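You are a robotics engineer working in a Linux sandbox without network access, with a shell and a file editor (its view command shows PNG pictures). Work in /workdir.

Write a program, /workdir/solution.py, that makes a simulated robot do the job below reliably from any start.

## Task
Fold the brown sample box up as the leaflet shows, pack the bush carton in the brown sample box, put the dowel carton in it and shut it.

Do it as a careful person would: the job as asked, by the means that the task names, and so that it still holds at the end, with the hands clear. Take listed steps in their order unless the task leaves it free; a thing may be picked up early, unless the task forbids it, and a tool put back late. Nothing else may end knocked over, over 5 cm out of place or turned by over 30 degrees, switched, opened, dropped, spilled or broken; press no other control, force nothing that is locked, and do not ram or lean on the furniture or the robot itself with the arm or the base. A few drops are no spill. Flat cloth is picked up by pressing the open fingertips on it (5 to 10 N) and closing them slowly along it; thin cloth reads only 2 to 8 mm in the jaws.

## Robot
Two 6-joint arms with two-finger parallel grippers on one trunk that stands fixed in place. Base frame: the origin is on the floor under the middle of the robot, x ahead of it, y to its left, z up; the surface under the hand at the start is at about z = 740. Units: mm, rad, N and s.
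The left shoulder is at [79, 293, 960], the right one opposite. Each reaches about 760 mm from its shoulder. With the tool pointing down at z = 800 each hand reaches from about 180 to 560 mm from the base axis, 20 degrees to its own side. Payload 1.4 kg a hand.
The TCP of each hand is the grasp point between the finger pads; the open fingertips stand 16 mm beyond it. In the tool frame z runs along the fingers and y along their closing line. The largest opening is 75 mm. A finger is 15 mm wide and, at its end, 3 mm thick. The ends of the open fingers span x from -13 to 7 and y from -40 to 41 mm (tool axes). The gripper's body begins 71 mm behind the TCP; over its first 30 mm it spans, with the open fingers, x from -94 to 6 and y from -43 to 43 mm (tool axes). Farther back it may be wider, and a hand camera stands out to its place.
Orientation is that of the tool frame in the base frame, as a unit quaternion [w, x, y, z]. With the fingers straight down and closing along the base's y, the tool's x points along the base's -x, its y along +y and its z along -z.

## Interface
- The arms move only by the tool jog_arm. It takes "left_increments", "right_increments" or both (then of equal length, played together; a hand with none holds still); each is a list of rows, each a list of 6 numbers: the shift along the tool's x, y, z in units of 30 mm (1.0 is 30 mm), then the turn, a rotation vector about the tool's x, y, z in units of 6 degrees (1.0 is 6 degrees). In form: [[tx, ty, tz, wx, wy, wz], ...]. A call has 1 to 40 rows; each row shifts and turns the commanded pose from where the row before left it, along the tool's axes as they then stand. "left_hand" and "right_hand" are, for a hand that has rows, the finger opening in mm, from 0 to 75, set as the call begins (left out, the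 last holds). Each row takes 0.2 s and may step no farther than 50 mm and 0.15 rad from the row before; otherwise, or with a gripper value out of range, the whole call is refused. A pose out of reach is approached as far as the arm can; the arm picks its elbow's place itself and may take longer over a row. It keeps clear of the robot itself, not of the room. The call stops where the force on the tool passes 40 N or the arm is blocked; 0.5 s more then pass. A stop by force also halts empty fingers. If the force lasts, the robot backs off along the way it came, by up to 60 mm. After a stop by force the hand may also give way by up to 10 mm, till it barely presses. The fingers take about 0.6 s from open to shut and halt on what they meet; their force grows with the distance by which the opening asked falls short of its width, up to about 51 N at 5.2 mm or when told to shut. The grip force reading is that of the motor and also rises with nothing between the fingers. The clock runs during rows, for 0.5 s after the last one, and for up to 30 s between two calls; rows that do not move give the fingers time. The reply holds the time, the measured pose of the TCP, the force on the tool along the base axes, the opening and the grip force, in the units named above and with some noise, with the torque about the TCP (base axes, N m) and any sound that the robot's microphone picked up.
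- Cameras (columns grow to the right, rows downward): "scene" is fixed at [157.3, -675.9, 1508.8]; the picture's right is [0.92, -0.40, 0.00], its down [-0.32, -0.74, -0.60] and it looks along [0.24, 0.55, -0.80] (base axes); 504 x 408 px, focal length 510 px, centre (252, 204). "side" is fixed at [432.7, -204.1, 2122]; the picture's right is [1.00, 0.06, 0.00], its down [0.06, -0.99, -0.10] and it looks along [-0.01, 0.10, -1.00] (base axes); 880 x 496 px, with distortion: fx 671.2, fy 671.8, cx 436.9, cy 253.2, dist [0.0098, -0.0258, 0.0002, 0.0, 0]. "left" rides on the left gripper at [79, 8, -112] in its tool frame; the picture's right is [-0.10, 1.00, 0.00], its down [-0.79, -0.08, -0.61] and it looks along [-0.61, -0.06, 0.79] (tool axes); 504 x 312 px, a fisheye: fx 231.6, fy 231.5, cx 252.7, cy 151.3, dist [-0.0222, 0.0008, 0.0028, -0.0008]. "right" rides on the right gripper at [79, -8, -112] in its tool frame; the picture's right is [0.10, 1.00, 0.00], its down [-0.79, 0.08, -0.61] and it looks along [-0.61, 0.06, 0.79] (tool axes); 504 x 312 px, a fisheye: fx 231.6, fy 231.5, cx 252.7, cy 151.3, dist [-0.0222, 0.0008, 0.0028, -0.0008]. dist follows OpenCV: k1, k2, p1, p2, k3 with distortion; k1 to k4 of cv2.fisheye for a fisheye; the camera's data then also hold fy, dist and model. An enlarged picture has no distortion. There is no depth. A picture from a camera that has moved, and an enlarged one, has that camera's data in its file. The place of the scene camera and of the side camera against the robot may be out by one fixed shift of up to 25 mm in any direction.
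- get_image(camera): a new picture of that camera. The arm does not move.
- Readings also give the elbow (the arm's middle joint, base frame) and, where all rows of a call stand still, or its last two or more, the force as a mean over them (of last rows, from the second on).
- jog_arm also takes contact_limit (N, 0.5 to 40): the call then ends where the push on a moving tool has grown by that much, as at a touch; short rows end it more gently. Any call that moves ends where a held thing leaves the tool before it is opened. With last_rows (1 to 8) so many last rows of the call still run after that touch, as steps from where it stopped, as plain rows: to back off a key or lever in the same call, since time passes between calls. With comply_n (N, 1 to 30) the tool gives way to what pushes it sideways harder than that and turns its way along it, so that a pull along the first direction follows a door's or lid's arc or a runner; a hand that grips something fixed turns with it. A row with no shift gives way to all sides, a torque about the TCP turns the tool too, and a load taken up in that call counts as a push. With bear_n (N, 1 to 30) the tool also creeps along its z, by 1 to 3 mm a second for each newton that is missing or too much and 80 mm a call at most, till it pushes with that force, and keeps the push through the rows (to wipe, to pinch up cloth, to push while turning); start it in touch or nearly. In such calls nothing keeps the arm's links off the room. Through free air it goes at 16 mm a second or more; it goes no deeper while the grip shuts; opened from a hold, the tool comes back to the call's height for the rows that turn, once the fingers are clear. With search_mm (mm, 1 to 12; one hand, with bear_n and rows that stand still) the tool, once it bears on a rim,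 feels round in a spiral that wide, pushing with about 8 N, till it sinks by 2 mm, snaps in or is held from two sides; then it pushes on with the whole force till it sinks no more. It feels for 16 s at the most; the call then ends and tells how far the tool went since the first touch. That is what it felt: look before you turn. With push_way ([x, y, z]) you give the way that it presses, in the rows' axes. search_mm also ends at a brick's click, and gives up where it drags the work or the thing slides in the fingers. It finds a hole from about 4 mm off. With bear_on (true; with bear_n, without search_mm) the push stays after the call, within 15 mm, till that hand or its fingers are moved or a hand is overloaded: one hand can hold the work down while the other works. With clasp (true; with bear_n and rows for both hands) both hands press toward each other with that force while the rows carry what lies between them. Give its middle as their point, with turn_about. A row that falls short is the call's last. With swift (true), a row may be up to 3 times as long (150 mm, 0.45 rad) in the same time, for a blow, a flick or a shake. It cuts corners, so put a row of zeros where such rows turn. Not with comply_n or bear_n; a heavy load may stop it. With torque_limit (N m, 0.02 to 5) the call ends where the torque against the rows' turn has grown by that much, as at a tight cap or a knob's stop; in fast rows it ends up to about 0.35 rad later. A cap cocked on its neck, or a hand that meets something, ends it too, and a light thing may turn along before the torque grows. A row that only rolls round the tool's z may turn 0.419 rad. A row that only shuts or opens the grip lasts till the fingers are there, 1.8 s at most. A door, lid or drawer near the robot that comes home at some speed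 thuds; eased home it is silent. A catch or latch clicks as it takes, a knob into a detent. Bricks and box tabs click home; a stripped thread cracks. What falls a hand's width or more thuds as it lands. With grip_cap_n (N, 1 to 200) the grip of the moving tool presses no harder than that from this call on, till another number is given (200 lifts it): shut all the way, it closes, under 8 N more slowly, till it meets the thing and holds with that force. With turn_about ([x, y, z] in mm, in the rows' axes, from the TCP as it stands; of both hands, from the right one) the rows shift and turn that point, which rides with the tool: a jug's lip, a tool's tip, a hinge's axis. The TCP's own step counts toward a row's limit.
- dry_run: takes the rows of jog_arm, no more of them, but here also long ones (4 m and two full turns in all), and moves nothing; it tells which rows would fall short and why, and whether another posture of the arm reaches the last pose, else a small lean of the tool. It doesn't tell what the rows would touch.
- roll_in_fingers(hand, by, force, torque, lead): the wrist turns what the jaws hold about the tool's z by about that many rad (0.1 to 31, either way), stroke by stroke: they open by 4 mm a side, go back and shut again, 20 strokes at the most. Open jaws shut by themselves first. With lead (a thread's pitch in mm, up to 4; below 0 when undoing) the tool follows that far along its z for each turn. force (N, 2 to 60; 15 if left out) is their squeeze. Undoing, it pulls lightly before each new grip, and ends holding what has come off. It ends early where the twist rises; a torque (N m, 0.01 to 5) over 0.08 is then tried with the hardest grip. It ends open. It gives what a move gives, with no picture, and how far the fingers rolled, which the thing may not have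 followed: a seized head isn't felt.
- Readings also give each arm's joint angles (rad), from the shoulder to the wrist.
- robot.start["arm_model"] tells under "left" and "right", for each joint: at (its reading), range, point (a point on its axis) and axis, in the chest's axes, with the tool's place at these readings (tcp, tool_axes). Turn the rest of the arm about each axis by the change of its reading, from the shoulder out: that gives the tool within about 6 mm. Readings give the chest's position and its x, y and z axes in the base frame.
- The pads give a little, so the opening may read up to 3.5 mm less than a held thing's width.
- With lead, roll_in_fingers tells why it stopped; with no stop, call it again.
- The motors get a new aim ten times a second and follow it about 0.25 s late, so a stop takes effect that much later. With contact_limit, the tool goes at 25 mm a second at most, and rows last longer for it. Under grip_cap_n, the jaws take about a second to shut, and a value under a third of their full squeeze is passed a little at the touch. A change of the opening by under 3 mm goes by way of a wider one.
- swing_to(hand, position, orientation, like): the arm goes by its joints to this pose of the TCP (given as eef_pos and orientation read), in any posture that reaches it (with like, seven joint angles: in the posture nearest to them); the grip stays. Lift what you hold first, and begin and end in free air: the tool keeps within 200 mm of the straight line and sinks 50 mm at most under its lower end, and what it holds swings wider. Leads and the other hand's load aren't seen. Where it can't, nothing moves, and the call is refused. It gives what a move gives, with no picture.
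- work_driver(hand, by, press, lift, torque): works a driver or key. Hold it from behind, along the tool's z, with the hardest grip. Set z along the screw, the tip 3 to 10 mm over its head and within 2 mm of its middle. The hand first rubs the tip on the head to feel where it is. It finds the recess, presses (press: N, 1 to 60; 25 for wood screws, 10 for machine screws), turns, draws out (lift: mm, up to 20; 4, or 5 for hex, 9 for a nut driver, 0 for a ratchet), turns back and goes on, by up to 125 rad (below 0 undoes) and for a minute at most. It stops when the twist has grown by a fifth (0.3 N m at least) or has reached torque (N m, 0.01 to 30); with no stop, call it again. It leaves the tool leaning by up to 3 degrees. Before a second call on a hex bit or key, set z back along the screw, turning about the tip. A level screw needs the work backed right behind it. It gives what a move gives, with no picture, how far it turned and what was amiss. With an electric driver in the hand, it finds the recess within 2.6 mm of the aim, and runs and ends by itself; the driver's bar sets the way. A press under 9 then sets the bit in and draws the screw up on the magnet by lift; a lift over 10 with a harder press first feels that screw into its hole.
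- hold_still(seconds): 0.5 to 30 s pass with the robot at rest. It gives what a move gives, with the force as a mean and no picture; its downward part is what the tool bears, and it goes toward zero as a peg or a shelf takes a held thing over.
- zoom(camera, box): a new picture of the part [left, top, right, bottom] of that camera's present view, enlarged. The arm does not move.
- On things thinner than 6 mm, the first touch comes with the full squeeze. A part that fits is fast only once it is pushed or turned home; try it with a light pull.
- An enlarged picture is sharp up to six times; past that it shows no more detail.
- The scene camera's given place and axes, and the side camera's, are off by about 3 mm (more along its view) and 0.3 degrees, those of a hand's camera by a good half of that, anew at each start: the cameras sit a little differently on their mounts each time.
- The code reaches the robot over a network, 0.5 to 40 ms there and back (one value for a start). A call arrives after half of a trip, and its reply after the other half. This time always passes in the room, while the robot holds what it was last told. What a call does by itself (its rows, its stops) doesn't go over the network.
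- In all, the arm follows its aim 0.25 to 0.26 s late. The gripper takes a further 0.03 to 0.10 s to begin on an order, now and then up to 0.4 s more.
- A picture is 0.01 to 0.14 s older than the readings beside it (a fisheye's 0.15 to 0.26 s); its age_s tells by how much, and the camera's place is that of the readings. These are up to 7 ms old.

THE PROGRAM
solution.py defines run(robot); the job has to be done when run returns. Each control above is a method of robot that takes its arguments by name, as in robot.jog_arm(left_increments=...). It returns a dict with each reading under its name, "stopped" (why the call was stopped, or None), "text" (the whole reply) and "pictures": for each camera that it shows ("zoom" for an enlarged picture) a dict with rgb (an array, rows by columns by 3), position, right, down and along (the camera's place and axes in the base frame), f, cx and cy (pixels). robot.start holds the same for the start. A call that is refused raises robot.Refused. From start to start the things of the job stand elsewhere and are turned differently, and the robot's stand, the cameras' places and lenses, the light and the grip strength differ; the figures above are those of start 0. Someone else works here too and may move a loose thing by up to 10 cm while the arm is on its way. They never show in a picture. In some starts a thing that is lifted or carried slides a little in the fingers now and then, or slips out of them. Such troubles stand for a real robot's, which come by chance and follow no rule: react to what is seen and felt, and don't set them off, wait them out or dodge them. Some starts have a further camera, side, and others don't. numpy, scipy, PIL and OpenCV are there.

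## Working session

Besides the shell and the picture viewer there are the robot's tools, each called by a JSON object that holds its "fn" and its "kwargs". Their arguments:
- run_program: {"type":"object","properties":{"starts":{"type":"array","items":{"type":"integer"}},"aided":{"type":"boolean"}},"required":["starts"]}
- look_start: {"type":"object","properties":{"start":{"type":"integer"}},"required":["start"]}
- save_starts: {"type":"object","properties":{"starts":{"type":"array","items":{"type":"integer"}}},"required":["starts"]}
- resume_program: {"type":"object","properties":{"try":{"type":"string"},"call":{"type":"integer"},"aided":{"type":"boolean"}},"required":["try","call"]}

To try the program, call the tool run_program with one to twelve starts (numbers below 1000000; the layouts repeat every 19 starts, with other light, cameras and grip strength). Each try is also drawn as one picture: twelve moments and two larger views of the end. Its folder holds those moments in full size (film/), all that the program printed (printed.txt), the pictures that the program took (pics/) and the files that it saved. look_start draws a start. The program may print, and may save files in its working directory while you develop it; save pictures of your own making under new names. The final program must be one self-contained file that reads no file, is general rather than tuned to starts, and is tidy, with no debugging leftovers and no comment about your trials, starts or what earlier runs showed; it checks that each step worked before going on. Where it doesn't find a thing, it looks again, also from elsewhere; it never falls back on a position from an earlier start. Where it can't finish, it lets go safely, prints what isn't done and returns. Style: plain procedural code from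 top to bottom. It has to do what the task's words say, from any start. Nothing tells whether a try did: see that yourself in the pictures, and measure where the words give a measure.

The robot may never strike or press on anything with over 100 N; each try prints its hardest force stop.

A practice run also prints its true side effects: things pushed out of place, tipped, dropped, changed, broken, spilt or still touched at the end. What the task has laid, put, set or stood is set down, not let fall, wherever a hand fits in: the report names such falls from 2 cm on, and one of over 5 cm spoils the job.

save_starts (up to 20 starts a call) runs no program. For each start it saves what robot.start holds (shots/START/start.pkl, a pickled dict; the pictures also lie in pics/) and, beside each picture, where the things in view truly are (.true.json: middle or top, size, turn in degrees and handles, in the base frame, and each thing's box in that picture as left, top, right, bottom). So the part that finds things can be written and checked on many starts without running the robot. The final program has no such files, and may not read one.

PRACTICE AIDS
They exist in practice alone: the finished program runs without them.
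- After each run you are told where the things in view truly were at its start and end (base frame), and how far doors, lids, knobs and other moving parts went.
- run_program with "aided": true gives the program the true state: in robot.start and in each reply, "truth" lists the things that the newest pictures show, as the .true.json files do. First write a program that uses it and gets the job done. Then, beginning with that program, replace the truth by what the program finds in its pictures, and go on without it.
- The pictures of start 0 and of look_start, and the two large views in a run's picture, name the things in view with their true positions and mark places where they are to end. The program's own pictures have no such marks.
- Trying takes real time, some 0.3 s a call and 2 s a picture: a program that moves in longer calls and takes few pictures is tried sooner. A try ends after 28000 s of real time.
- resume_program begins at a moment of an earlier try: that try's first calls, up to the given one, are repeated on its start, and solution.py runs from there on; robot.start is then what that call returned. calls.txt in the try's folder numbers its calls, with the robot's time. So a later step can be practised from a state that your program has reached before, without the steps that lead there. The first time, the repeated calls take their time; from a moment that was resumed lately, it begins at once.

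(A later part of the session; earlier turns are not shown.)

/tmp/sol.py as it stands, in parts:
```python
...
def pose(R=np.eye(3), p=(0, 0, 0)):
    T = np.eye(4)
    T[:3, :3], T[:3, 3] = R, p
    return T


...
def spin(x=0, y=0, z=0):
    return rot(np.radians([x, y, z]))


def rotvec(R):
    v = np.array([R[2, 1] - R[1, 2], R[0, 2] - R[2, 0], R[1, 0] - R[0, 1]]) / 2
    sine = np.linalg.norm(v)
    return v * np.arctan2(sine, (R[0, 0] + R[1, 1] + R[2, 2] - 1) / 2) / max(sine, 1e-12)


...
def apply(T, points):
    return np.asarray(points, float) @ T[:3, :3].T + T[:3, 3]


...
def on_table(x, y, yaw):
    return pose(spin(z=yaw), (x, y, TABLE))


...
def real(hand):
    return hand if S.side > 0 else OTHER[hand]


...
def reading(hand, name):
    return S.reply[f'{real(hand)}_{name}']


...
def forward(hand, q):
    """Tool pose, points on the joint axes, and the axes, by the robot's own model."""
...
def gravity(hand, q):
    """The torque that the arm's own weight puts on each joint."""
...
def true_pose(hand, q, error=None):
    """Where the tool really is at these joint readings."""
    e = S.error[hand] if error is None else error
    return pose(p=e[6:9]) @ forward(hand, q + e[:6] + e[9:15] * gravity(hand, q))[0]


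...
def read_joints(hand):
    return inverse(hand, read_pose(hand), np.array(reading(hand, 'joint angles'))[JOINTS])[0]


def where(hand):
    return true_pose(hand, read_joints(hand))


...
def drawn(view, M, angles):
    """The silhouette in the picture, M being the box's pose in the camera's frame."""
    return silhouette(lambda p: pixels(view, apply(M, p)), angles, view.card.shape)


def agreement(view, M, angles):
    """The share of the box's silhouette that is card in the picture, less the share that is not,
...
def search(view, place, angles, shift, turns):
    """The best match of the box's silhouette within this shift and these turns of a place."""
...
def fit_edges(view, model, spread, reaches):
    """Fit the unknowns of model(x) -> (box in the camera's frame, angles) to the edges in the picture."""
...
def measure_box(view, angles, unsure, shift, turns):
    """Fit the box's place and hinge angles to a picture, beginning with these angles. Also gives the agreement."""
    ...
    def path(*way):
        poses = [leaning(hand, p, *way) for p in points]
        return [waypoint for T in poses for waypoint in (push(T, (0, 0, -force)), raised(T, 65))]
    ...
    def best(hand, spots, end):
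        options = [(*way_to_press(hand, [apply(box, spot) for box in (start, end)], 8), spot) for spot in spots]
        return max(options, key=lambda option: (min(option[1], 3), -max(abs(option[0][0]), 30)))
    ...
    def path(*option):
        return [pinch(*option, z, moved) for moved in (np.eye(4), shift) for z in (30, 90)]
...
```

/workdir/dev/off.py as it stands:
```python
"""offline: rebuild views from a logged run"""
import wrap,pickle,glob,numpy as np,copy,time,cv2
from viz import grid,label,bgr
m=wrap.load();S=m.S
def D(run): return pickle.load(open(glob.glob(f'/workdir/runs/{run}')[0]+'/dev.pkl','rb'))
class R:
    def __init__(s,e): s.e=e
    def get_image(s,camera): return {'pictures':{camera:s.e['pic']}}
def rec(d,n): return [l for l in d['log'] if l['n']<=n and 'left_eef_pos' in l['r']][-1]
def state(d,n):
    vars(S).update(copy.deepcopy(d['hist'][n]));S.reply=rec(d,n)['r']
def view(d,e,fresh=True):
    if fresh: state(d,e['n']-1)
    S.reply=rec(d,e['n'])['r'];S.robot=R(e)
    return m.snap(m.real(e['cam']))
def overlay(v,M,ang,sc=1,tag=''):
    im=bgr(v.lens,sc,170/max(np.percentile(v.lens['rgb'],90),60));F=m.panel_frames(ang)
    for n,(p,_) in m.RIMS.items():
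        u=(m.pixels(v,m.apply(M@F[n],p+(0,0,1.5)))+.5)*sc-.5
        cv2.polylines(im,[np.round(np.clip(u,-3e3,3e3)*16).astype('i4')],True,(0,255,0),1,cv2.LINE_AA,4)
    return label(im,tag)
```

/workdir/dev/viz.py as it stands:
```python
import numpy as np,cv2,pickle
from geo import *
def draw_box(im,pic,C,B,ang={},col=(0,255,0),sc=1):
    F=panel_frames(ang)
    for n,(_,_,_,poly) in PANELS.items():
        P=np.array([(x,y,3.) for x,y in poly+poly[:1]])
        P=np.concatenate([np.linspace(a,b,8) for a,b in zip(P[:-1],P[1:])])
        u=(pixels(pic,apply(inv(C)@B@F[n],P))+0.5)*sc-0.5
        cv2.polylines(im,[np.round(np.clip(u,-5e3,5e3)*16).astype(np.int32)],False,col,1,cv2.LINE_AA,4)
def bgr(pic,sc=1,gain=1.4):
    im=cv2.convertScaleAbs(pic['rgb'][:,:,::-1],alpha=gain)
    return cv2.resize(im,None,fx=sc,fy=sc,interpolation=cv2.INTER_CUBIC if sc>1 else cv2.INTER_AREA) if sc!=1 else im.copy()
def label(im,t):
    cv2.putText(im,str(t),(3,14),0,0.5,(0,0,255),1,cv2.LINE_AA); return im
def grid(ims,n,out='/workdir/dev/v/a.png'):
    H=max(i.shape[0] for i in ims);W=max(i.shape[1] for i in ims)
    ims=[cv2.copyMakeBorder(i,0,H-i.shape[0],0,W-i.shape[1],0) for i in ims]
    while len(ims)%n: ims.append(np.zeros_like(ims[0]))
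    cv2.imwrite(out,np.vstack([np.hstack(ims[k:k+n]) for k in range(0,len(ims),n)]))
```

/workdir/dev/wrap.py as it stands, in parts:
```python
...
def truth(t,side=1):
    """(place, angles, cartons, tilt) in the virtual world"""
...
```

```bash
cd /workdir/dev; cat > /tmp/cl.py <<'E'
import sys
sys.path.insert(0,'/workdir/dev')
from off import *
d=D(sys.argv[1]);a,b=int(sys.argv[2]),int(sys.argv[3])
for l in d['log']:
    if a<=l['n']<=b and l['n'] in d['hist']:
        side=d['hist'][l['n']].get('side',1)
        p,ang,c,tilt=wrap.truth(l['r'].get('truth'),side)
        state(d,l['n']);out=[]
        for h in m.HANDS:
            if m.real(h)+'_increments' in l['args']:
                T=m.where(h)
                out.append(f"{h[0]} tip{m.apply(T,m.TIP).round().astype(int)} z{T[:3,2].round(2)} w{m.reading(h,'width'):.0f} G{m.reading(h,'gripper_force'):.0f} F{np.array(m.reading(h,'force')).round().astype(int)} q{m.read_joints(h).round(2)}")
        print(l['n'],[f for f in l['stack'] if f not in('move','play','wait','attempt')][-1],*out,{k:v.round().astype(int).tolist() for k,v in c.items()},(l['r'].get('stopped') or '')[:50])
E
python3 /tmp/cl.py 088_start68 24 42; echo; python3 /tmp/cl.py 088_start74 13 34
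```

```text
24 travel l tip[519 272 817] z[ 0.01  0.   -1.  ] w75 G0 F[-4  0 -1] q[ 0.06  1.03  0.87  1.21  1.54 -0.08] {'bush': [516, 273, 172, 748, 0], 'dowel': [327, 250, -1, 748, 0]} 
25 snap {'bush': [516, 273, 172, 748, 0], 'dowel': [327, 250, -1, 748, 0]} 
26 pick l tip[514 277 741] z[-0.  0. -1.] w75 G0 F[-5  0  2] q[ 0.05  1.11  1.02  0.99  1.53 -0.09] {'bush': [516, 273, 172, 748, 0], 'dowel': [327, 250, -1, 748, 0]} 
27 pick l tip[515 277 743] z[-0.01  0.   -1.  ] w48 G53 F[-3  0  0] q[ 0.05  1.12  1.    1.    1.54 -0.08] {'bush': [517, 273, 172, 749, 0], 'dowel': [327, 250, -1, 748, 0]} 
28 pick l tip[513 277 763] z[-0.01  0.   -1.  ] w48 G52 F[ 8  0 -2] q[ 0.05  1.09  0.98  1.06  1.54 -0.08] {'bush': [515, 273, 172, 768, 1], 'dowel': [327, 250, -1, 748, 0]} 
29 travel l tip[435 253 782] z[-0.01  0.   -1.  ] w48 G0 F[ 4  0 -1] q[0.11 0.73 1.57 0.82 1.54 0.1 ] {'bush': [436, 251, 179, 748, 0], 'dowel': [327, 250, -1, 748, 0]} 
30 set_down l tip[437 252 769] z[ 0.  0. -1.] w39 G0 F[ 0 -1 -1] q[0.11 0.76 1.59 0.77 1.54 0.1 ] {'bush': [436, 251, 179, 748, 0], 'dowel': [327, 250, -1, 748, 0]} stopped in row 4 (left hand): the held thing left 
31 set_down l tip[440 252 758] z[ 0.02  0.   -1.  ] w38 G0 F[-2  0  8] q[0.11 0.78 1.6  0.73 1.54 0.1 ] r tip[ 280 -381  973] z[ 0.  0. -1.] w75 G0 F[ 0  0 -2] q[-0.25  0.05  1.75  1.4   1.59 -0.28] {'bush': [436, 251, 179, 748, 0], 'dowel': [327, 250, -1, 748, 0]} 
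32 retreat r tip[ 278 -409  975] z[-0.  0. -1.] w75 G0 F[-2  1 -2] q[-0.35  0.08  1.71  1.41  1.59 -0.37] {'bush': [436, 251, 179, 748, 0], 'dowel': [327, 250, -1, 748, 0]} 
33 fingers l tip[439 252 759] z[ 0.01  0.   -1.  ] w60 G0 F[-2  1  0] q[0.11 0.77 1.59 0.74 1.54 0.1 ] {'bush': [436, 251, 179, 748, 0], 'dowel': [327, 250, -1, 748, 0]} 
34 retreat l tip[435 280 850] z[-0.  0. -1.] w60 G0 F[ 6 -2  0] q[0.04 0.62 1.47 1.03 1.54 0.03] {'bush': [436, 251, 179, 748, 0], 'dowel': [327, 250, -1, 748, 0]} 
35 travel r tip[ 280 -381  975] z[-0.  0. -1.] w75 G0 F[ 0 -1 -1] q[-0.25  0.06  1.74  1.41  1.59 -0.27] {'bush': [436, 251, 179, 748, 0], 'dowel': [327, 250, -1, 748, 0]} 
36 travel l tip[511 278 801] z[-0.01  0.   -1.  ] w75 G0 F[-12   0   0] q[ 0.05  1.02  0.95  1.15  1.53 -0.08] {'bush': [436, 251, 179, 748, 0], 'dowel': [327, 250, -1, 748, 0]} 
37 snap {'bush': [436, 251, 179, 748, 0], 'dowel': [327, 250, -1, 748, 0]} 
38 travel l tip[515 278 829] z[-0.  0. -1.] w75 G0 F[ 6 -1  1] q[ 0.05  1.02  0.85  1.25  1.53 -0.08] {'bush': [436, 251, 179, 748, 0], 'dowel': [327, 250, -1, 748, 0]} 
39 snap {'bush': [436, 251, 179, 748, 0], 'dowel': [327, 250, -1, 748, 0]} 
40 travel l tip[293 202 975] z[-0.01 -0.   -1.  ] w75 G0 F[ 2 -1  1] q[0.33 0.07 1.72 1.33 1.53 0.31] r tip[ 289 -200  974] z[-0.  0. -1.] w75 G0 F[-1  0  0] q[0.37 0.13 1.65 1.41 1.59 0.34] {'bush': [436, 251, 179, 748, 0], 'dowel': [327, 250, -1, 748, 0]} 
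41 snap {'bush': [436, 251, 179, 748, 0], 'dowel': [327, 250, -1, 748, 0]} 
42 snap {'bush': [436, 251, 179, 748, 0], 'dowel': [327, 250, -1, 748, 0]} 

13 travel r tip[ 282 -380  973] z[ 0.01 -0.   -1.  ] w75 G0 F[ 2  0 -1] q[-0.31 -0.07  1.83  1.27  1.6  -0.34] {'bush': [570, 213, -19, 748, 0], 'dowel': [610, 92, -178, 748, 0]} 
14 travel l tip[574 217 816] z[ 0.19 -0.08 -0.98] w75 G0 F[ 5 -2  0] q[ 0.17  1.21  0.53  1.23  1.53 -0.18] {'bush': [570, 213, -19, 748, 0], 'dowel': [610, 92, -178, 748, 0]} 
15 snap {'bush': [570, 213, -19, 748, 0], 'dowel': [610, 92, -178, 748, 0]} 
16 pick l tip[564 219 743] z[ 0.19 -0.07 -0.98] w75 G0 F[ 4 -1 -1] q[ 0.17  1.19  0.86  0.93  1.54 -0.13] {'bush': [570, 213, -19, 748, 0], 'dowel': [610, 92, -178, 748, 0]} stopped in row 5 (left hand): the force on the too
17 retreat r tip[ 280 -409  972] z[ 0.01 -0.   -1.  ] w75 G0 F[1 1 1] q[-0.41 -0.03  1.8   1.26  1.6  -0.45] {'bush': [570, 213, -19, 748, 0], 'dowel': [610, 92, -178, 748, 0]} 
18 fingers l tip[564 219 743] z[ 0.19 -0.07 -0.98] w75 G0 F[0 0 2] q[ 0.17  1.19  0.86  0.93  1.54 -0.13] {'bush': [570, 213, -19, 748, 0], 'dowel': [610, 92, -178, 748, 0]} 
19 retreat l tip[554 253 846] z[ 0.18 -0.06 -0.98] w75 G0 F[ 0  0 -2] q[ 0.11  1.03  0.75  1.2   1.53 -0.18] {'bush': [570, 213, -19, 748, 0], 'dowel': [610, 92, -178, 748, 0]} 
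20 travel r tip[ 282 -380  974] z[ 0. -0. -1.] w75 G0 F[2 0 1] q[-0.31 -0.06  1.82  1.27  1.6  -0.33] {'bush': [570, 213, -19, 748, 0], 'dowel': [610, 92, -178, 748, 0]} 
21 travel l tip[566 224 816] z[ 0.19 -0.07 -0.98] w75 G0 F[-2  1  0] q[ 0.16  1.13  0.68  1.16  1.53 -0.14] {'bush': [570, 213, -19, 748, 0], 'dowel': [610, 92, -178, 748, 0]} 
22 snap {'bush': [570, 213, -19, 748, 0], 'dowel': [610, 92, -178, 748, 0]} 
23 pick l tip[571 215 742] z[ 0.19 -0.06 -0.98] w75 G0 F[6 0 2] q[ 0.17  1.25  0.74  0.99  1.54 -0.12] {'bush': [570, 213, -19, 748, 0], 'dowel': [610, 92, -178, 748, 0]} 
24 pick l tip[572 217 743] z[ 0.2  -0.06 -0.98] w48 G49 F[2 0 1] q[ 0.17  1.23  0.76  0.97  1.55 -0.12] {'bush': [570, 214, -19, 749, 0], 'dowel': [610, 92, -178, 748, 0]} 
25 pick l tip[568 216 758] z[ 0.18 -0.06 -0.98] w48 G48 F[-10   3  -1] q[ 0.17  1.22  0.73  1.03  1.55 -0.12] {'bush': [566, 214, -19, 764, 1], 'dowel': [610, 92, -178, 748, 0]} 
26 travel l tip[327 246 780] z[ 0.19  0.   -0.98] w48 G49 F[ 5  0 -3] q[0.21 0.28 2.3  0.4  1.61 0.23] {'bush': [325, 241, 0, 787, 0], 'dowel': [610, 92, -178, 748, 0]} 
27 set_down l tip[318 248 744] z[ 0.19  0.   -0.98] w48 G48 F[-3  0  0] q[0.21 0.37 2.38 0.23 1.61 0.23] {'bush': [317, 243, 0, 751, 0], 'dowel': [610, 92, -178, 748, 0]} 
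28 set_down l tip[321 248 746] z[ 0.2   0.   -0.98] w62 G0 F[ 0  0 -1] q[0.2  0.36 2.38 0.22 1.61 0.23] {'bush': [317, 243, 0, 748, 0], 'dowel': [610, 92, -178, 748, 0]} 
29 set_down l tip[322 247 828] z[ 0.21 -0.   -0.98] w62 G0 F[ 0  0 -2] q[0.21 0.12 2.26 0.58 1.61 0.23] {'bush': [317, 243, 0, 748, 0], 'dowel': [610, 92, -178, 748, 0]} 
30 travel r tip[ 280 -380  974] z[ 0.01  0.   -1.  ] w75 G0 F[ 2 -1  0] q[-0.31 -0.07  1.83  1.27  1.6  -0.34] {'bush': [317, 243, 0, 748, 0], 'dowel': [610, 92, -178, 748, 0]} 
31 travel l tip[612  96 820] z[ 0.48 -0.17 -0.86] w74 G0 F[-3  1  0] q[0.36 1.08 0.83 0.73 1.58 0.04] {'bush': [317, 243, 0, 748, 0], 'dowel': [555, 84, -167, 748, 0]} 
32 snap {'bush': [317, 243, 0, 748, 0], 'dowel': [555, 84, -167, 748, 0]} 
33 travel l tip[609  93 814] z[ 0.47 -0.17 -0.86] w0 G44 F[ 1 -1  1] q[0.37 1.08 0.84 0.71 1.58 0.04] {'bush': [317, 243, 0, 748, 0], 'dowel': [555, 84, -167, 748, 0]} 
34 slide l tip[605  97 747] z[ 0.45 -0.17 -0.88] w0 G44 F[ 5 -2  2] q[0.36 1.17 0.94 0.56 1.57 0.03] {'bush': [317, 243, 0, 748, 0], 'dowel': [555, 84, -167, 748, 0]} 
```

```bash
cd /workdir/dev; python3 /tmp/cl.py 088_start74 231 247 | cut -c1-190; sed -n 18,32p ../runs/088_start74/notes.txt; python3 tr.py 088_start74 154 176
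```

```text
231 lift r tip[271 -60 752] z[-0.41 -0.23 -0.88] w50 G12 F[-5 -1 17] q[ 0.9   0.97  1.42  1.1   1.43 -0.69] {'bush': [317, 243, 0, 748, 0], 'dowel': [434, 245, -180, 748, 0]} 
232 lift r tip[273 -60 756] z[-0.53 -0.22 -0.82] w49 G11 F[-6 -4 15] q[ 0.86  1.06  1.29  1.25  1.34 -0.8 ] {'bush': [317, 243, 0, 748, 0], 'dowel': [434, 245, -180, 748, 0]} 
233 lift r tip[281 -49 764] z[-0.6  -0.17 -0.78] w48 G2 F[3 2 2] q[ 0.83  1.14  1.12  1.38  1.27 -0.85] {'bush': [317, 243, 0, 748, 0], 'dowel': [434, 245, -180, 748, 0]} stopped in row 3 (r
234 retreat l tip[276 359 915] z[-0.  0. -1.] w0 G42 F[-1 -1 -1] q[-0.19  0.03  2.    1.14  1.57 -0.16] {'bush': [317, 243, 0, 748, 0], 'dowel': [434, 245, -180, 748, 0]} 
235 fingers r tip[278 -51 765] z[-0.61 -0.17 -0.77] w60 G0 F[-3 -2  6] q[ 0.82  1.13  1.14  1.38  1.26 -0.84] {'bush': [317, 243, 0, 748, 0], 'dowel': [434, 245, -180, 748, 0]} 
236 retreat r tip[361 -26 814] z[-0.41  0.01 -0.91] w60 G0 F[ 6  5 -3] q[ 0.74  1.03  0.95  1.37  1.32 -0.94] {'bush': [317, 243, 0, 748, 0], 'dowel': [434, 245, -180, 748, 0]} 
237 retreat l tip[278 386 914] z[-0.01  0.   -1.  ] w0 G41 F[-3 -2  0] q[-0.29  0.06  1.97  1.15  1.58 -0.25] {'bush': [317, 243, 0, 748, 0], 'dowel': [434, 245, -180, 748, 0]} 
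238 fingers r tip[359 -28 813] z[-0.41  0.   -0.91] w60 G0 F[ 0  1 -3] q[ 0.74  1.03  0.95  1.37  1.32 -0.94] {'bush': [317, 243, 0, 748, 0], 'dowel': [434, 245, -180, 748, 0]} 
239 retreat r tip[364 -25 816] z[-0.4   0.01 -0.92] w60 G0 F[-5 -2 -3] q[ 0.74  1.03  0.94  1.37  1.32 -0.93] {'bush': [317, 243, 0, 748, 0], 'dowel': [434, 245, -180, 748, 0]} 
240 fingers r tip[364 -25 816] z[-0.4   0.01 -0.92] w60 G0 F[-4 -2 -2] q[ 0.74  1.03  0.94  1.37  1.32 -0.93] {'bush': [317, 243, 0, 748, 0], 'dowel': [434, 245, -180, 748, 0]} 
241 retreat r tip[361 -26 820] z[-0.4   0.01 -0.92] w60 G0 F[ 6  6 -3] q[ 0.74  1.01  0.95  1.38  1.32 -0.94] {'bush': [317, 243, 0, 748, 0], 'dowel': [434, 245, -180, 748, 0]} 
242 travel l tip[282 331 915] z[-0. -0. -1.] w0 G42 F[1 2 0] q[-0.09  0.03  2.    1.15  1.57 -0.07] {'bush': [317, 243, 0, 748, 0], 'dowel': [434, 245, -180, 748, 0]} 
243 travel r tip[325 -83 961] z[-0.05 -0.04 -1.  ] w75 G0 F[3 2 1] q[0.74 0.46 1.27 1.37 1.6  0.02] {'bush': [317, 243, 0, 748, 0], 'dowel': [434, 245, -180, 748, 0]} 
244 snap {'bush': [317, 243, 0, 748, 0], 'dowel': [434, 245, -180, 748, 0]} 
245 travel l tip[279 330 914] z[-0. -0. -1.] w0 G42 F[3 1 0] q[-0.09  0.02  2.01  1.14  1.57 -0.07] {'bush': [317, 243, 0, 748, 0], 'dowel': [434, 245, -180, 748, 0]} 
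246 travel l tip[432 104 798] z[ 0.23 -0.12 -0.97] w0 G41 F[-5  2  1] q[0.49 0.65 1.63 0.63 1.57 0.03] r tip[ 383 -239  794] z[ 0.26  0.04 -0.97] w0 G44 F[ 2  0 -1] q[0.21 0.24 2.25 0.28 1.6
247 slide l tip[430 107 741] z[ 0.22 -0.11 -0.97] w0 G42 F[-4  2 11] q[0.49 0.76 1.69 0.46 1.57 0.03] r tip[ 370 -240  741] z[ 0.22  0.05 -0.97] w0 G43 F[-1  0  8] q[0.21 0.39 2.33 0.09 1.6 
178 t268 look r  [383 -20 177]  d[-3.8  8.1  0.6] nside 5/0 
  choose way_across r (-15, 40, 1) -1
  choose way_across r (-15, 40, 1) 2
191 t285 look r  [383 -25 176]  d[-3.2  3.7 -0.1] nside 5/0 
  choose way_across r (-15, 40, 1) 0
  choose way_across r (-15, 40, 1) 2
209 t310 look r  [401 -17 173]  d[-2.9  4.3  0. ] nside 14/17 
219 t325 look r  [387 -21 174]  d[-3.9  5.9 -0.1]  
222 t328 look r  [387 -23 175]  d[-4.1  4.4  0.1] nside 18/17 
  choose way_across r (-15, 40, 1) 4
244 t353 look r  [415 -12 171]  d[-2.2  0.8 -0.2] nside 24/25 
254 t370 look r  [398 -19 174]  d[-2.2  4.9 -0.3]  
257 t374 look r  [398 -17 174]  d[-1.8  7.4 -0.2] nside 24/25 
273 t396 look r  [398 -17 174]  d[-1.5  6.7 -0.3] nside 38/38 
283 t417 look r  [396 -20 173]  d[-2.8  4.4 -0.1] nside 76/74 
155 travel l [  50 -374  173] w0 G42 F1  [339 -46 182]  
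156 travel r [-120   25   91][-68  26  96] w52 G0 F6    
157 carry r [-122   25   31][-70  25  36] w52 G0 F1    
158 fingers r [-95  26  30] w2 G30 F2    
159 carry r [-91  25  32] w2 G30 F12  [383 -31 176]  
160 fingers r [-116   23   29][-72  24  34] w45 G0 F2  [387 -28 176]  
161 carry r [-153   -5   92][-108   -5   90] w45 G0 F15    
162 travel l [ 143 -344  174] w0 G42 F2    
163 travel r [ 22  78 196][ 74  24 196] w75 G0 F3    
165 look    
167 travel l [ 102 -369  174] w0 G42 F1    
168 travel r [-122   26   90][-71  26  94] w52 G0 F8    
169 carry r [-122   26   32][-70  26  37] w52 G0 F2 fside:80   
170 fingers r [-96  26  32] w0 G44 F5    
171 fingers r [-95  26  32] w0 G44 F1    
172 carry r [-95  26  86] w0 G44 F8    
173 travel l [ 101 -369  174] w0 G42 F1    
174 travel r [ 20  54 193][ 76   5 193] w74 G0 F2    
176 travel l [ 128 -344  175] w0 G42 F1    
```

```bash
cd /workdir/dev; cat off.py; cat relook.py | head -50
```

```text
"""offline: rebuild views from a logged run"""
import wrap,pickle,glob,numpy as np,copy,time,cv2
from viz import grid,label,bgr
m=wrap.load();S=m.S
def D(run): return pickle.load(open(glob.glob(f'/workdir/runs/{run}')[0]+'/dev.pkl','rb'))
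class R:
    def __init__(s,e): s.e=e
    def get_image(s,camera): return {'pictures':{camera:s.e['pic']}}
def rec(d,n): return [l for l in d['log'] if l['n']<=n and 'left_eef_pos' in l['r']][-1]
def state(d,n):
    vars(S).update(copy.deepcopy(d['hist'][n]));S.reply=rec(d,n)['r']
def view(d,e,fresh=True):
    if fresh: state(d,e['n']-1)
    S.reply=rec(d,e['n'])['r'];S.robot=R(e)
    return m.snap(m.real(e['cam']))
def overlay(v,M,ang,sc=1,tag=''):
    im=bgr(v.lens,sc,170/max(np.percentile(v.lens['rgb'],90),60));F=m.panel_frames(ang)
    for n,(p,_) in m.RIMS.items():
        u=(m.pixels(v,m.apply(M@F[n],p+(0,0,1.5)))+.5)*sc-.5
        cv2.polylines(im,[np.round(np.clip(u,-3e3,3e3)*16).astype('i4')],True,(0,255,0),1,cv2.LINE_AA,4)
    return label(im,tag)
"""re-run look() offline on logged pictures: relook.py RUNGLOB first_step"""
import sys,re
from off import *
def short(n): return ''.join(w[0] for w in n.split()[:-1])+n.split()[-1][:4]
SH={short(n):n for n in m.PANELS}
for f in sorted(glob.glob(f'/workdir/runs/{sys.argv[1]}')):
    d=D(f.split('/')[-1]);n0=d['marks'].get(sys.argv[2],1e9);k=0
    for e in d['pics']:
        if 'look' not in e['stack'] or e['n']<n0: continue
        r=rec(d,e['n'])['r'];state(d,e['n']-1);p,a,_,tilt=wrap.truth(r.get('truth'),S.side)
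        if p is None or tilt>3: continue
        st=e['stack'];S.reply=r;S.robot=R(e)
        u=('lid','flap') if 'tuck_lid' in st else ('lid','back','flap','lid') if 'see_box' in st and 'shut_box' in st else ('back',) if 'see_box' in st else ('front',) if 'look_along' in st and 'fold_front' in st else ()
        if len(sys.argv)>3 and not u: continue
        t=time.time();ok=m.look(m.real(e['cam']),*u);k+=1
        if k>int(sys.argv[3]): break
        print(f[-7:],e['n'],ok,(S.place-p).round().astype(int),*[f"{n} {S.angles[n]:.0f}/{a.get(n,np.nan):.0f}" for n in dict.fromkeys(u)],'%.1fs'%(time.time()-t))
```

```bash
cd /workdir/dev; cat > /tmp/l1.py <<'E'
import sys
sys.path.insert(0,'/workdir/dev')
from off import *
d=D(sys.argv[1]);ims=[]
for e in d['pics']:
    if int(sys.argv[2])<=e['n']<=int(sys.argv[3]):
        v=view(d,e);p,a,_,_=wrap.truth(rec(d,e['n'])['r'].get('truth'),S.side)
        print(e['n'],e['stack'][-5:],S.place,p,{k:round(x) for k,x in S.angles.items() if x},{k:round(x) for k,x in a.items() if abs(x)>1})
        for scope in ((25,(0,-3,3)),(130,range(-36,37,4))):
            sc,pl,an=m.measure_box(v,S.angles,(),*scope);print('  ',round(sc,3),pl.round(),m.search(v,S.place,S.angles,*scope).round())
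            ims.append(overlay(v,m.inv(m.eye(v))@m.on_table(*pl),an,1.3,f"{e['n']} {sc:.2f}"))
cv2.imwrite('/workdir/dev/v/l1.png',grid(ims,2))
E
python3 /tmp/l1.py 088_start74 164 166
```

```text
164 ['overlook', 'attempt', 'glance', 'look', 'snap'] [392. -25. 175.] [386.6        -28.4        175.91653011] {'far side': 84} {'far side': 83}
   0 [382.  -6. 172.] [367.  -5. 172.]
   0.845 [ 287. -121.  177.] [ 272. -125.  175.]
166 ['overlook', 'attempt', 'glance', 'look', 'snap'] [392. -25. 175.] [386.6        -28.4        175.91653011] {'far side': 84} {'far side': 83}
   0 [370. -29. 176.] [367. -35. 172.]
   0.908 [352. -46. 175.] [317. -85. 175.]Traceback (most recent call last):
  File "/tmp/l1.py", line 12, in <module>
    cv2.imwrite('/workdir/dev/v/l1.png',grid(ims,2))
    ~~~~~~~~~~~^^^^^^^^^^^^^^^^^^^^^^^^^^^^^^^^^^^^^
cv2.error: OpenCV(4.12.0) /io/opencv/modules/imgcodecs/src/loadsave.cpp:1146: error: (-215:Assertion failed) !_img.empty() in function 'imwrite'
```

View /workdir/dev/v/l1.png

```text
The path /workdir/dev/v/l1.png does not exist. Please provide a valid path.
```

```bash
cd /workdir/dev; cat viz.py | head -30; sed -i "s#cv2.imwrite('/workdir/dev/v/l1.png',grid(ims,2))#cv2.imwrite('/workdir/dev/v/l1.png',np.vstack([np.hstack(ims[i:i+2]) for i in range(0,len(ims),2)]))#" /tmp/l1.py; python3 /tmp/l1.py 088_start74 164 166 >/dev/null
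```

```text
import numpy as np,cv2,pickle
from geo import *
def draw_box(im,pic,C,B,ang={},col=(0,255,0),sc=1):
    F=panel_frames(ang)
    for n,(_,_,_,poly) in PANELS.items():
        P=np.array([(x,y,3.) for x,y in poly+poly[:1]])
        P=np.concatenate([np.linspace(a,b,8) for a,b in zip(P[:-1],P[1:])])
        u=(pixels(pic,apply(inv(C)@B@F[n],P))+0.5)*sc-0.5
        cv2.polylines(im,[np.round(np.clip(u,-5e3,5e3)*16).astype(np.int32)],False,col,1,cv2.LINE_AA,4)
def bgr(pic,sc=1,gain=1.4):
    im=cv2.convertScaleAbs(pic['rgb'][:,:,::-1],alpha=gain)
    return cv2.resize(im,None,fx=sc,fy=sc,interpolation=cv2.INTER_CUBIC if sc>1 else cv2.INTER_AREA) if sc!=1 else im.copy()
def label(im,t):
    cv2.putText(im,str(t),(3,14),0,0.5,(0,0,255),1,cv2.LINE_AA); return im
def grid(ims,n,out='/workdir/dev/v/a.png'):
    H=max(i.shape[0] for i in ims);W=max(i.shape[1] for i in ims)
    ims=[cv2.copyMakeBorder(i,0,H-i.shape[0],0,W-i.shape[1],0) for i in ims]
    while len(ims)%n: ims.append(np.zeros_like(ims[0]))
    cv2.imwrite(out,np.vstack([np.hstack(ims[k:k+n]) for k in range(0,len(ims),n)]))
```

View /workdir/dev/v/l1.png

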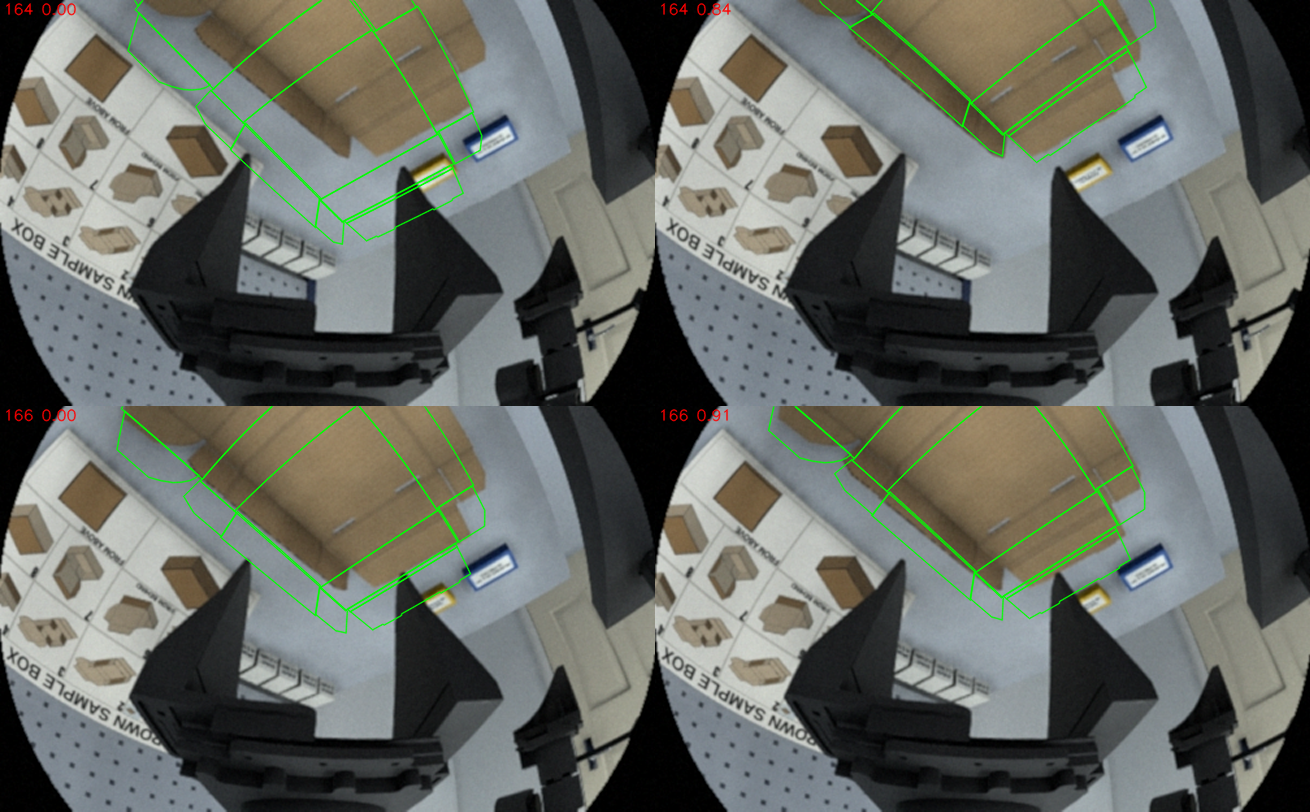

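```bash
cd /workdir/dev; cat > /tmp/l2.py <<'E'
import sys
sys.path.insert(0,'/workdir/dev')
from off import *
d=D(sys.argv[1])
for l in d['log']:
    if int(sys.argv[2])<=l['n']<=int(sys.argv[3]):
        r=l['r'];h=sys.argv[4]
        print(l['n'],l['name'],l['args'],r.get('time_s'),r.get(h+'_eef_pos'),r.get(h+'_joint angles'),r.get(h+'_force'))
        if l['n']==163: print(r['text'][:1500])
for e in d['pics']:
    if int(sys.argv[2])<=e['n']<=int(sys.argv[3]): print(e['n'],{k:v for k,v in e['pic'].items() if k in('position','age_s','along')})
E
python3 /tmp/l2.py 088_start74 160 176 right
```

```text
160 jog_arm {'right_increments': 1, 'right_hand': 45.0, 'grip_cap_n': 200} 247.0 [483.9, -43.1, 786.1] [0.602, 1.189, 0.0, 0.744, 1.183, 1.534, -0.911] [-0.4, 2.2, 0.6]
161 jog_arm {'right_increments': 3} 248.2 [521.2, -18.7, 850.9] [0.6, 1.175, 0.0, 0.515, 1.236, 1.534, -0.913] [-12.5, -7.8, -3.1]
162 jog_arm {'left_increments': 1} 249.0 [520.9, -17.8, 843.4] [0.602, 1.18, 0.0, 0.532, 1.216, 1.534, -0.911] [-10.7, -7.6, -5.1]
163 jog_arm {'right_increments': 9, 'right_hand': 75.0, 'grip_cap_n': 200} 251.3 [337.8, -55.2, 954.0] [0.731, 0.393, 0.0, 1.44, 1.14, 1.597, 0.023] [1.9, 2.2, 1.4]
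time_s: 251.3
left_eef_pos: [280.1, 322.8, 930.0]
left_orientation: [-0.013, -0.012, 1.0, 0.0]
left_force: [-1.5, -0.7, -1.5]
left_wrist_torque: [0.05, -0.01, -0.03]
left_width: 0.0
left_gripper_force: 42.0
left_joint angles: [-0.089, 0.021, 0.0, 2.011, 1.136, 1.573, -0.065]
left_elbow: [85.0, 301.9, 1224.0]
right_eef_pos: [337.8, -55.2, 954.0]
right_orientation: [0.083, -0.345, 0.935, 0.019]
right_force: [1.9, 2.2, 1.4]
right_wrist_torque: [-0.01, 0.09, -0.02]
right_width: 74.9
right_gripper_force: 0.1
right_joint angles: [0.731, 0.393, 0.0, 1.44, 1.14, 1.597, 0.023]
right_elbow: [150.2, -219.0, 1203.9]
right joints allow a turn about the tool's z of: [2.094, -2.094]
chest position: [0.1, -0.0, 960.0]
chest axes: [[1.0, 0.0, 0.0], [0.0, 1.0, 0.0], [0.0, 0.0, 1.0]]
stops so far: 1, the hardest at 40 N
164 get_image {'camera': 'right'} None None None None
165 hold_still {'seconds': 0.5} 252.4 [340.7, -52.3, 954.9] [0.731, 0.393, 0.0, 1.436, 1.127, 1.597, 0.023] [4.2, 4.0, 2.9]
166 get_image {'camera': 'right'} None None None None
167 jog_arm {'left_increments': 1} 253.4 [340.8, -52.2, 954.8] [0.731, 0.393, 0.0, 1.436, 1.126, 1.597, 0.023] [3.8, 2.8, 1.7]
168 jog_arm {'right_increments': 8, 'right_hand': 52.0, 'grip_cap_n': 200} 255.5 [446.9, -65.1, 847.6] [0.609, 0.864, 0.0, 1.11, 1.129, 1.538, -0.904] [-7.2, -4.3, -0.8]
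169 jog_arm {'right_increments': 4} 256.9 [445.7, -65.6, 790.0] [0.611, 0.932, 0.0, 1.225, 0.949, 1.539, -0.902] [1.3, 1.8, 0.8]
170 jog_arm {'right_increments': 1, 'right_hand': 0.0, 'grip_cap_n': 20} 260.4 [445.5, -66.2, 787.2] [0.609, 0.941, 0.0, 1.218, 0.955, 1.536, -0.908] [3.6, 3.4, 0.3]
171 jog_arm {'right_increments': 1, 'right_hand': 0.0, 'grip_cap_n': 200} 261.1 [445.0, -66.0, 787.2] [0.609, 0.941, 0.0, 1.218, 0.956, 1.536, -0.908] [0.9, 0.6, -0.9]
172 jog_arm {'right_increments': 3} 262.2 [445.1, -65.3, 841.3] [0.611, 0.887, 0.0, 1.1, 1.14, 1.536, -0.908] [-6.2, -4.6, -1.6]
173 jog_arm {'left_increments': 1} 262.9 [445.6, -65.5, 841.8] [0.611, 0.887, 0.0, 1.098, 1.14, 1.536, -0.908] [-0.1, 0.3, -1.7]
174 jog_arm {'right_increments': 9, 'right_hand': 75.0, 'grip_cap_n': 200} 265.2 [298.4, -53.2, 951.5] [0.813, 0.278, 0.0, 1.606, 1.08, 1.6, 0.031] [1.7, 0.7, 1.1]
175 get_image {'camera': 'right'} None None None None
176 jog_arm {'left_increments': 1} 266.1 [298.5, -53.2, 951.4] [0.813, 0.278, 0.0, 1.606, 1.08, 1.6, 0.031] [1.1, 2.2, 0.3]
164 {'position': array([ 267.1, -122.8, 1051.7]), 'along': array([ 0.5306,  0.5094, -0.6774]), 'age_s': 0.203}
166 {'position': array([ 268.8, -121.2, 1051.1]), 'along': array([ 0.5385,  0.5173, -0.6652]), 'age_s': 0.184}
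175 {'position': array([ 232.1, -126.2, 1048.3]), 'along': array([ 0.4972,  0.5511, -0.6702]), 'age_s': 0.189}
```

```bash
cd /workdir; python3 - <<'E'
import glob,re,numpy as np
n=0
for f in sorted(glob.glob('runs/08[078]_*/notes.txt')):
    for l in open(f):
        if ' look ' in l:
            n+=1
            m=re.search(r' d\[(.*?)\]',l)
            if 'False' in l or (m and max(map(abs,map(float,m[1].split()[:2])))>13): print(f[5:16],l.strip()[:110])
print(n)
E
cd dev; cat > /tmp/l3.py <<'E'
import sys
sys.path.insert(0,'/workdir/dev')
from off import *
d=D(sys.argv[1])
for e in d['pics']:
    if int(sys.argv[2])<=e['n']<=int(sys.argv[3]) and 'look' in e['stack']:
        v=view(d,e);p,a,_,_=wrap.truth(rec(d,e['n'])['r'].get('truth'),S.side)
        ang={**S.angles,**a};B=m.on_table(*p);C=m.eye(v);best=None
        for rx in range(-14,15,2):
          for ry in (-4,0,4):
            C1=C@m.pose(m.spin(x=rx,y=ry));sc=(m.drawn(v,m.inv(C1)@B,ang)*v.card).sum()
            sc=m.agreement(v,m.inv(C1)@B,ang)
            if best is None or sc>best[0]: best=(sc,C1)
        C1=best[1]
        model=lambda x:(m.inv(C1@m.pose(m.rot(x[3:]),x[:3]))@B,ang)
        x,cov,cnt=m.fit_edges(v,model,np.array([25,25,25,.07,.07,.07]),(16,10,6,3,3))
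        C2=C1@m.pose(m.rot(x[3:]),x[:3]);T=m.true_pose(v.hand,v.joints)
        w=m.rotvec(C2[:3,:3]@C[:3,:3].T);_,pts,axes=m.forward(v.hand,v.joints)
        print(e['n'],cnt,round(m.agreement(v,*model(x)),2),'dp',(C2-C)[:3,3].round(1),'rot base',np.degrees(w).round(1),'on axes',np.degrees(axes@w).round(1),'g',m.gravity(v.hand,v.joints).round(2))
E
python3 /tmp/l3.py 088_start74 100 260
```

```text
080_start28 412 t717 look r False [395 -20 177]  d[ 1.3  3.2 -0.3] nbear 93/88 nwing 0/0
080_start28 427 t739 look r False [393 -19 178]  d[-0.1  3.9 -0.5] nbear 93/88 nwing 14/0
080_start28 463 t792 look r False [393 -20 178]  d[0.8 2.8 0.4] nbear 93/88 nwing 34/36
080_start28 489 t839 look r False [400 -23 178]  d[ 1.8  3.5 -0.2] nbear 93/88 nwing 44/44
087_start55 237 t367 look r  [407 -36 175]  d[-25.6   2.2  -0.1] nside 97/80 fside 59/64
087_start55 256 t401 look r  [355 -23 177]  d[-16.7   9.6   0.2] nside 97/80 fside 59/65
087_start66 428 t741 look r False [394 -23 177]  d[0.5 3.  0.1] nbear 93/88 nwing 0/0
087_start66 450 t771 look r False [394 -20 177]  d[-0.   5.1  0.1] nbear 93/88 nwing 27/21
087_start66 497 t844 look r False [401 -22 178]  d[0.7 3.1 0. ] nbear 93/88 nwing 45/44
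088_start74 166 t252 look r  [352 -46 175]  d[-34.8 -17.4  -0.5]
088_start74 310 t457 look r  [400 -36 173]  d[-25.7  -8.2  -0.4] nside 90/80 fside 70/66
088_start74 329 t490 look r  [354 -24 178]  d[-15.2   7.1   0.2] nside 90/80
1734
105 179 0.98 dp [ 2.8 -4.2  0.3] rot base [-0.8 -0.   0. ] on axes [ 0.   0.5  0.5  0.5  0.5 -0.2] g [ 0.    6.99  5.12  0.41 -0.02  0.  ]
108 142 0.99 dp [-1.1 -8.5 -2.7] rot base [-0.2  0.2 -0.4] on axes [-0.4  0.2  0.2  0.2  0.1  0.4] g [ 0.   11.37  4.99  0.31 -0.03  0.  ]
126 130 0.99 dp [ -2.3 -10.2  -2.8] rot base [ 0.1 -0.3 -0.6] on axes [-0.6 -0.3 -0.3 -0.3  0.1  0.6] g [ 0.   11.47  5.    0.3  -0.03  0.  ]
144 116 0.99 dp [ 0.2 -6.4 -1.7] rot base [-0.5  0.2 -0.3] on axes [-0.3  0.4  0.4  0.4  0.3  0.2] g [ 0.   11.49  5.    0.31 -0.03  0.  ]
154 134 0.99 dp [ 2.8 -2.9 -0.8] rot base [-0.8  0.4  0.2] on axes [ 0.2  0.8  0.8  0.8  0.3 -0.2] g [ 0.    9.66  4.74  0.28 -0.03  0.  ]
164 154 0.97 dp [21.9  9.2 33.7] rot base [ 6.3 -8.3 -0.2] on axes [ -0.2 -10.4 -10.4 -10.4   0.9   0.3] g [ 0.    8.2   5.09  0.37 -0.01  0.  ]
166 169 0.98 dp [15.   4.  17.6] rot base [ 3.9 -5.3 -0.1] on axes [-0.1 -6.6 -6.6 -6.6  0.7  0.2] g [ 0.    8.22  5.12  0.39 -0.01  0.  ]
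175 190 0.99 dp [ 2.  -4.6  0.2] rot base [-0.6  0.  -0.1] on axes [-0.1  0.5  0.5  0.5  0.4  0. ] g [ 0.    7.32  5.1   0.38 -0.01  0.  ]
178 144 0.99 dp [-0.8 -6.1 -2.8] rot base [-0.7 -1.  -0.6] on axes [-0.6  0.2  0.2  0.2  1.1  0.8] g [ 0.    8.58  4.25 -0.03 -0.07  0.  ]
191 148 0.99 dp [-0.1 -3.3 -1.9] rot base [-1.2 -1.  -0. ] on axes [-0.   0.6  0.6  0.6  1.4  0.1] g [ 0.    8.66  4.22 -0.03 -0.07  0.  ]
209 150 0.99 dp [ 1.1 -4.1 -2.1] rot base [-1.1 -0.7 -0. ] on axes [-0.   0.6  0.6  0.6  1.1  0.1] g [ 0.    8.44  4.17 -0.02 -0.07  0.  ]
219 182 0.99 dp [ 3.2 -5.1 -0.5] rot base [-0.5  0.2  0. ] on axes [ 0.   0.5  0.5  0.5  0.3 -0.1] g [ 0.    8.19  5.11  0.39 -0.01  0.  ]
222 146 0.99 dp [ 1.  -3.8 -1.9] rot base [-1.1 -0.9 -0.1] on axes [-0.1  0.6  0.6  0.6  1.2  0.2] g [ 0.    8.77  4.26 -0.03 -0.06  0.  ]
244 210 0.99 dp [ 1.8 -0.2 -0. ] rot base [-0.6  0.   0. ] on axes [ 0.   0.4  0.4  0.4  0.4 -0.1] g [ 0.    8.5   4.91  0.2  -0.01  0.  ]
254 187 0.99 dp [ 2.8 -4.2  0.6] rot base [-0.5  0.1  0.1] on axes [ 0.1  0.4  0.4  0.4  0.3 -0.2] g [ 0.    7.88  5.15  0.42 -0.01  0.  ]
257 148 0.99 dp [ 2.7 -8.1  0.3] rot base [-0.8 -0.2  0.2] on axes [ 0.2  0.6  0.6  0.6  0.5 -0.2] g [ 0.    7.73  4.57  0.3  -0.02  0.  ]
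```

```bash
cd /workdir/dev; sed -n 32,48p ../runs/088_start74/notes.txt; python3 tr.py 088_start74 283 332 | cut -c1-150; python3 /tmp/l3.py 088_start74 283 345
```

```text
283 t417 look r  [396 -20 173]  d[-2.8  4.4 -0.1] nside 76/74 
301 t444 look r  [410 -21 173]  d[-3.1  6.8  0. ] nside 81/80 
310 t457 look r  [400 -36 173]  d[-25.7  -8.2  -0.4] nside 90/80 fside 70/66 
319 t474 look r  [387 -11 175]  d[-7.   7.  -0.2] nside 90/80 
329 t490 look r  [354 -24 178]  d[-15.2   7.1   0.2] nside 90/80 
332 t493 look r  [369 -27 177]  d[-0.1  4.8 -0.2] nside 81/80 fside 69/67 nbear -0/-1 fbear -2/-1 
345 t529 look r  [370 -27 177]  d[ 0.   4.7 -0.1] nside 79/79 fside 69/67 nbear 93/89 fbear -2/-1 
359 t562 look r  [369 -24 177]  d[-1.2  6.8  0.3] nside 79/79 fside 80/79 nbear 95/89 fbear 91/91 
362 t569 look l  [370 -26 177]  d[-0.7  4.7  0.3] nbear 95/89 inne 1/0 
378 t591 look l  [370 -26 176]  d[-1.6  5.4  0.1] nbear 95/89 inne 16/14 
395 t614 look l  [370 -25 176]  d[-1.6  4.5  0. ] nbear 95/89 inne 26/26 
398 t618 look l  [370 -25 176]  d[-1.8  4.  -0.3] nside 78/79 fside 80/79 nfear -1/-1 ffear -2/-1 nbear 95/89 
412 t655 look l  [369 -24 176]  d[-1.7  4.6 -0.2] nside 80/nan fside 80/79 nfear 82/80 ffear -2/-1 nbear 95/88 
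426 t688 look l  [369 -25 176]  d[-1.9  4.8 -0.1] nside 80/nan fside 82/81 nfear 82/80 ffear 82/81 nbear 95/88 
451 t757 look l  [369 -25 177]  d[-1.4  5.2 -0.2] nbear 95/88 fron 52/53 
490 t854 look l  [371 -25 176]  d[-1.2  4.1 -0.3] nbear 95/88 fron 88/90 
493 t862 look r  [372 -25 176]  d[-0.   4.1 -0.6] nbear 95/88 fwing -0/1 
284 travel r [38 36 83][112  37  90] w75 G0 F1  [398 -25 173]  
285 flatten r [35 41  1][109  41  14] w74 G0 F11 nside:76 [402 -25 173]  
286 flatten r [34 42  1][107  42  16] w74 G0 F13 nside:78   
287 flatten r [35 42  1][101  42  19] w68 G0 F12 nside:86   
288 flatten r [35 42  2][94 42 27] w64 G0 F12 nside:96   
289 flatten r [34 43  2][85 42 33] w60 G0 F10 nside:105   
290 flatten r [36 42  2][78 42 29] w50 G0 F12 nside:113   
291 flatten r [38 42  2][68 41 21] w35 G0 F10 nside:127 [404 -25 173]  
292 flatten r [40 42  2][65 41 18] w30 G0 F12 nside:134   
293 flatten r [44 43  2][65 42 17] w26 G3 F11 nside:135 nfear:-2 nbear:-2   
294 flatten r [47 44  3][64 43 15] w21 G4 F12  [407 -26 173]  
295 flatten    
296 flatten r [48 43  4][75 42 22] w33 G0 F8 nside:117   
297 flatten r [47 44  3][91 42 34] w53 G0 F8 nside:94   
298 flatten r [47 44  3][109  42  45] w74 G0 F10 nside:80   
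299 flatten r [43 40 82][118  40  82] w75 G0 F5  [413 -28 173]  
300 travel r [18 47 92][93 47 92] w75 G0 F6    
302 travel l [ 172 -334  172] w0 G42 F1    
303 travel r [-126   17   94][-75  17 102] w52 G0 F4    
304 carry r [-115   26   20][-64  25  30] w52 G0 F9 fside:50 [424 -28 173]  
305 fingers r [-96  21  32] w0 G41 F4 fside:66 [426 -28 173]  
306 fingers r [-96  21  32] w0 G40 F3    
307 carry r [-97  20  95] w0 G40 F12    
308 travel l [ 173 -334  173] w0 G42 F1    
309 travel r [ 10  77 197][ 62  23 197] w74 G0 F2    
311 travel l [   1 -115   58] w0 G42 F6 r [  3 232  58] w0 G42 F2    
312 slide l [   5 -117    1] w0 G41 F12 r [  8 230  -1] w0 G41 F9    
313 slide l [  56 -122    2] w0 G41 F8 r [ 36 222  -1] w0 G42 F8  [395 -19 175]  
314 slide l [  56 -123    2] w0 G42 F9 r [ 34 223  -1] w0 G42 F6    
315 slide l [  56 -123    2] w0 G42 F10 r [ 34 222  -1] w0 G41 F10    
316 slide l [   0 -118   71] w0 G42 F1 r [  1 230  68] w0 G41 F0    
317 travel l [  80 -349  174] w0 G41 F1    
318 travel r [ 19  77 192][ 73  24 192] w75 G0 F1    
320 travel l [ 133 -330  174] w0 G42 F1    
321 travel r [ 67 -24  89][119 -25  90] w52 G0 F6    
322 carry r [ 65 -27  32][117 -27  32] w52 G0 F6    
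323 fingers r [ 90 -25  29] w2 G28 F2 nside:90 [391 -18 175]  
324 carry r [ 89 -27  29] w2 G28 F7  [370 -31 177]  
325 fingers r [ 68 -25  28][113 -25  28] w45 G0 F2 nside:80   
326 carry r [ 68 -23  87][113 -23  87] w45 G0 F5    
327 travel l [ 100 -351  174] w0 G42 F1    
328 travel r [ 21  70 189][ 75  17 189] w75 G0 F3    
330 travel l [  89 -352  174] w0 G42 F3    
331 travel r [-37 109 105][ 38 109 105] w75 G0 F1    
283 116 0.99 dp [ 2.3 -3.4  1.7] rot base [-0.9  0.2  0.1] on axes [ 0.1  0.8  0.8  0.8  0.4 -0.2] g [ 0.    8.9   4.68  0.31 -0.03  0.  ]
301 116 0.99 dp [-0.5 -5.2 -2.1] rot base [-0.6 -0.7  0. ] on axes [0.  0.1 0.1 0.1 1.  0.1] g [ 0.    9.92  4.46 -0.   -0.09  0.  ]
310 168 0.98 dp [ 8.2  2.5 12.2] rot base [ 2.2 -4.2 -0.1] on axes [-0.1 -4.6 -4.6 -4.6  1.   0. ] g [ 0.    8.68  5.15  0.42 -0.01  0.  ]
319 219 0.98 dp [-2.7 -5.3 -5.9] rot base [-0.5 -1.2 -0.1] on axes [-0.1 -0.5 -0.5 -0.5  1.2 -0.1] g [ 0.    7.25  5.11  0.4  -0.02  0.  ]
329 175 0.98 dp [ 0.2 -0.7  0.7] rot base [-0.9 -0.2  0.1] on axes [ 0.1  0.5  0.5  0.5  0.8 -0.2] g [ 0.    7.61  5.1   0.39 -0.02  0.  ]
332 116 0.99 dp [-1.2 -5.   1.3] rot base [-0.3 -0.4  0.1] on axes [ 0.1 -0.1 -0.1 -0.1  0.5 -0.2] g [ 0.    7.4   4.62  0.3  -0.03  0.  ]
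345 129 0.99 dp [-2.7 -4.5  1.5] rot base [-0.5 -0.7  0. ] on axes [ 0.  -0.3 -0.3 -0.3  0.8 -0.1] g [ 0.    7.71  4.66  0.3  -0.03  0.  ]
```

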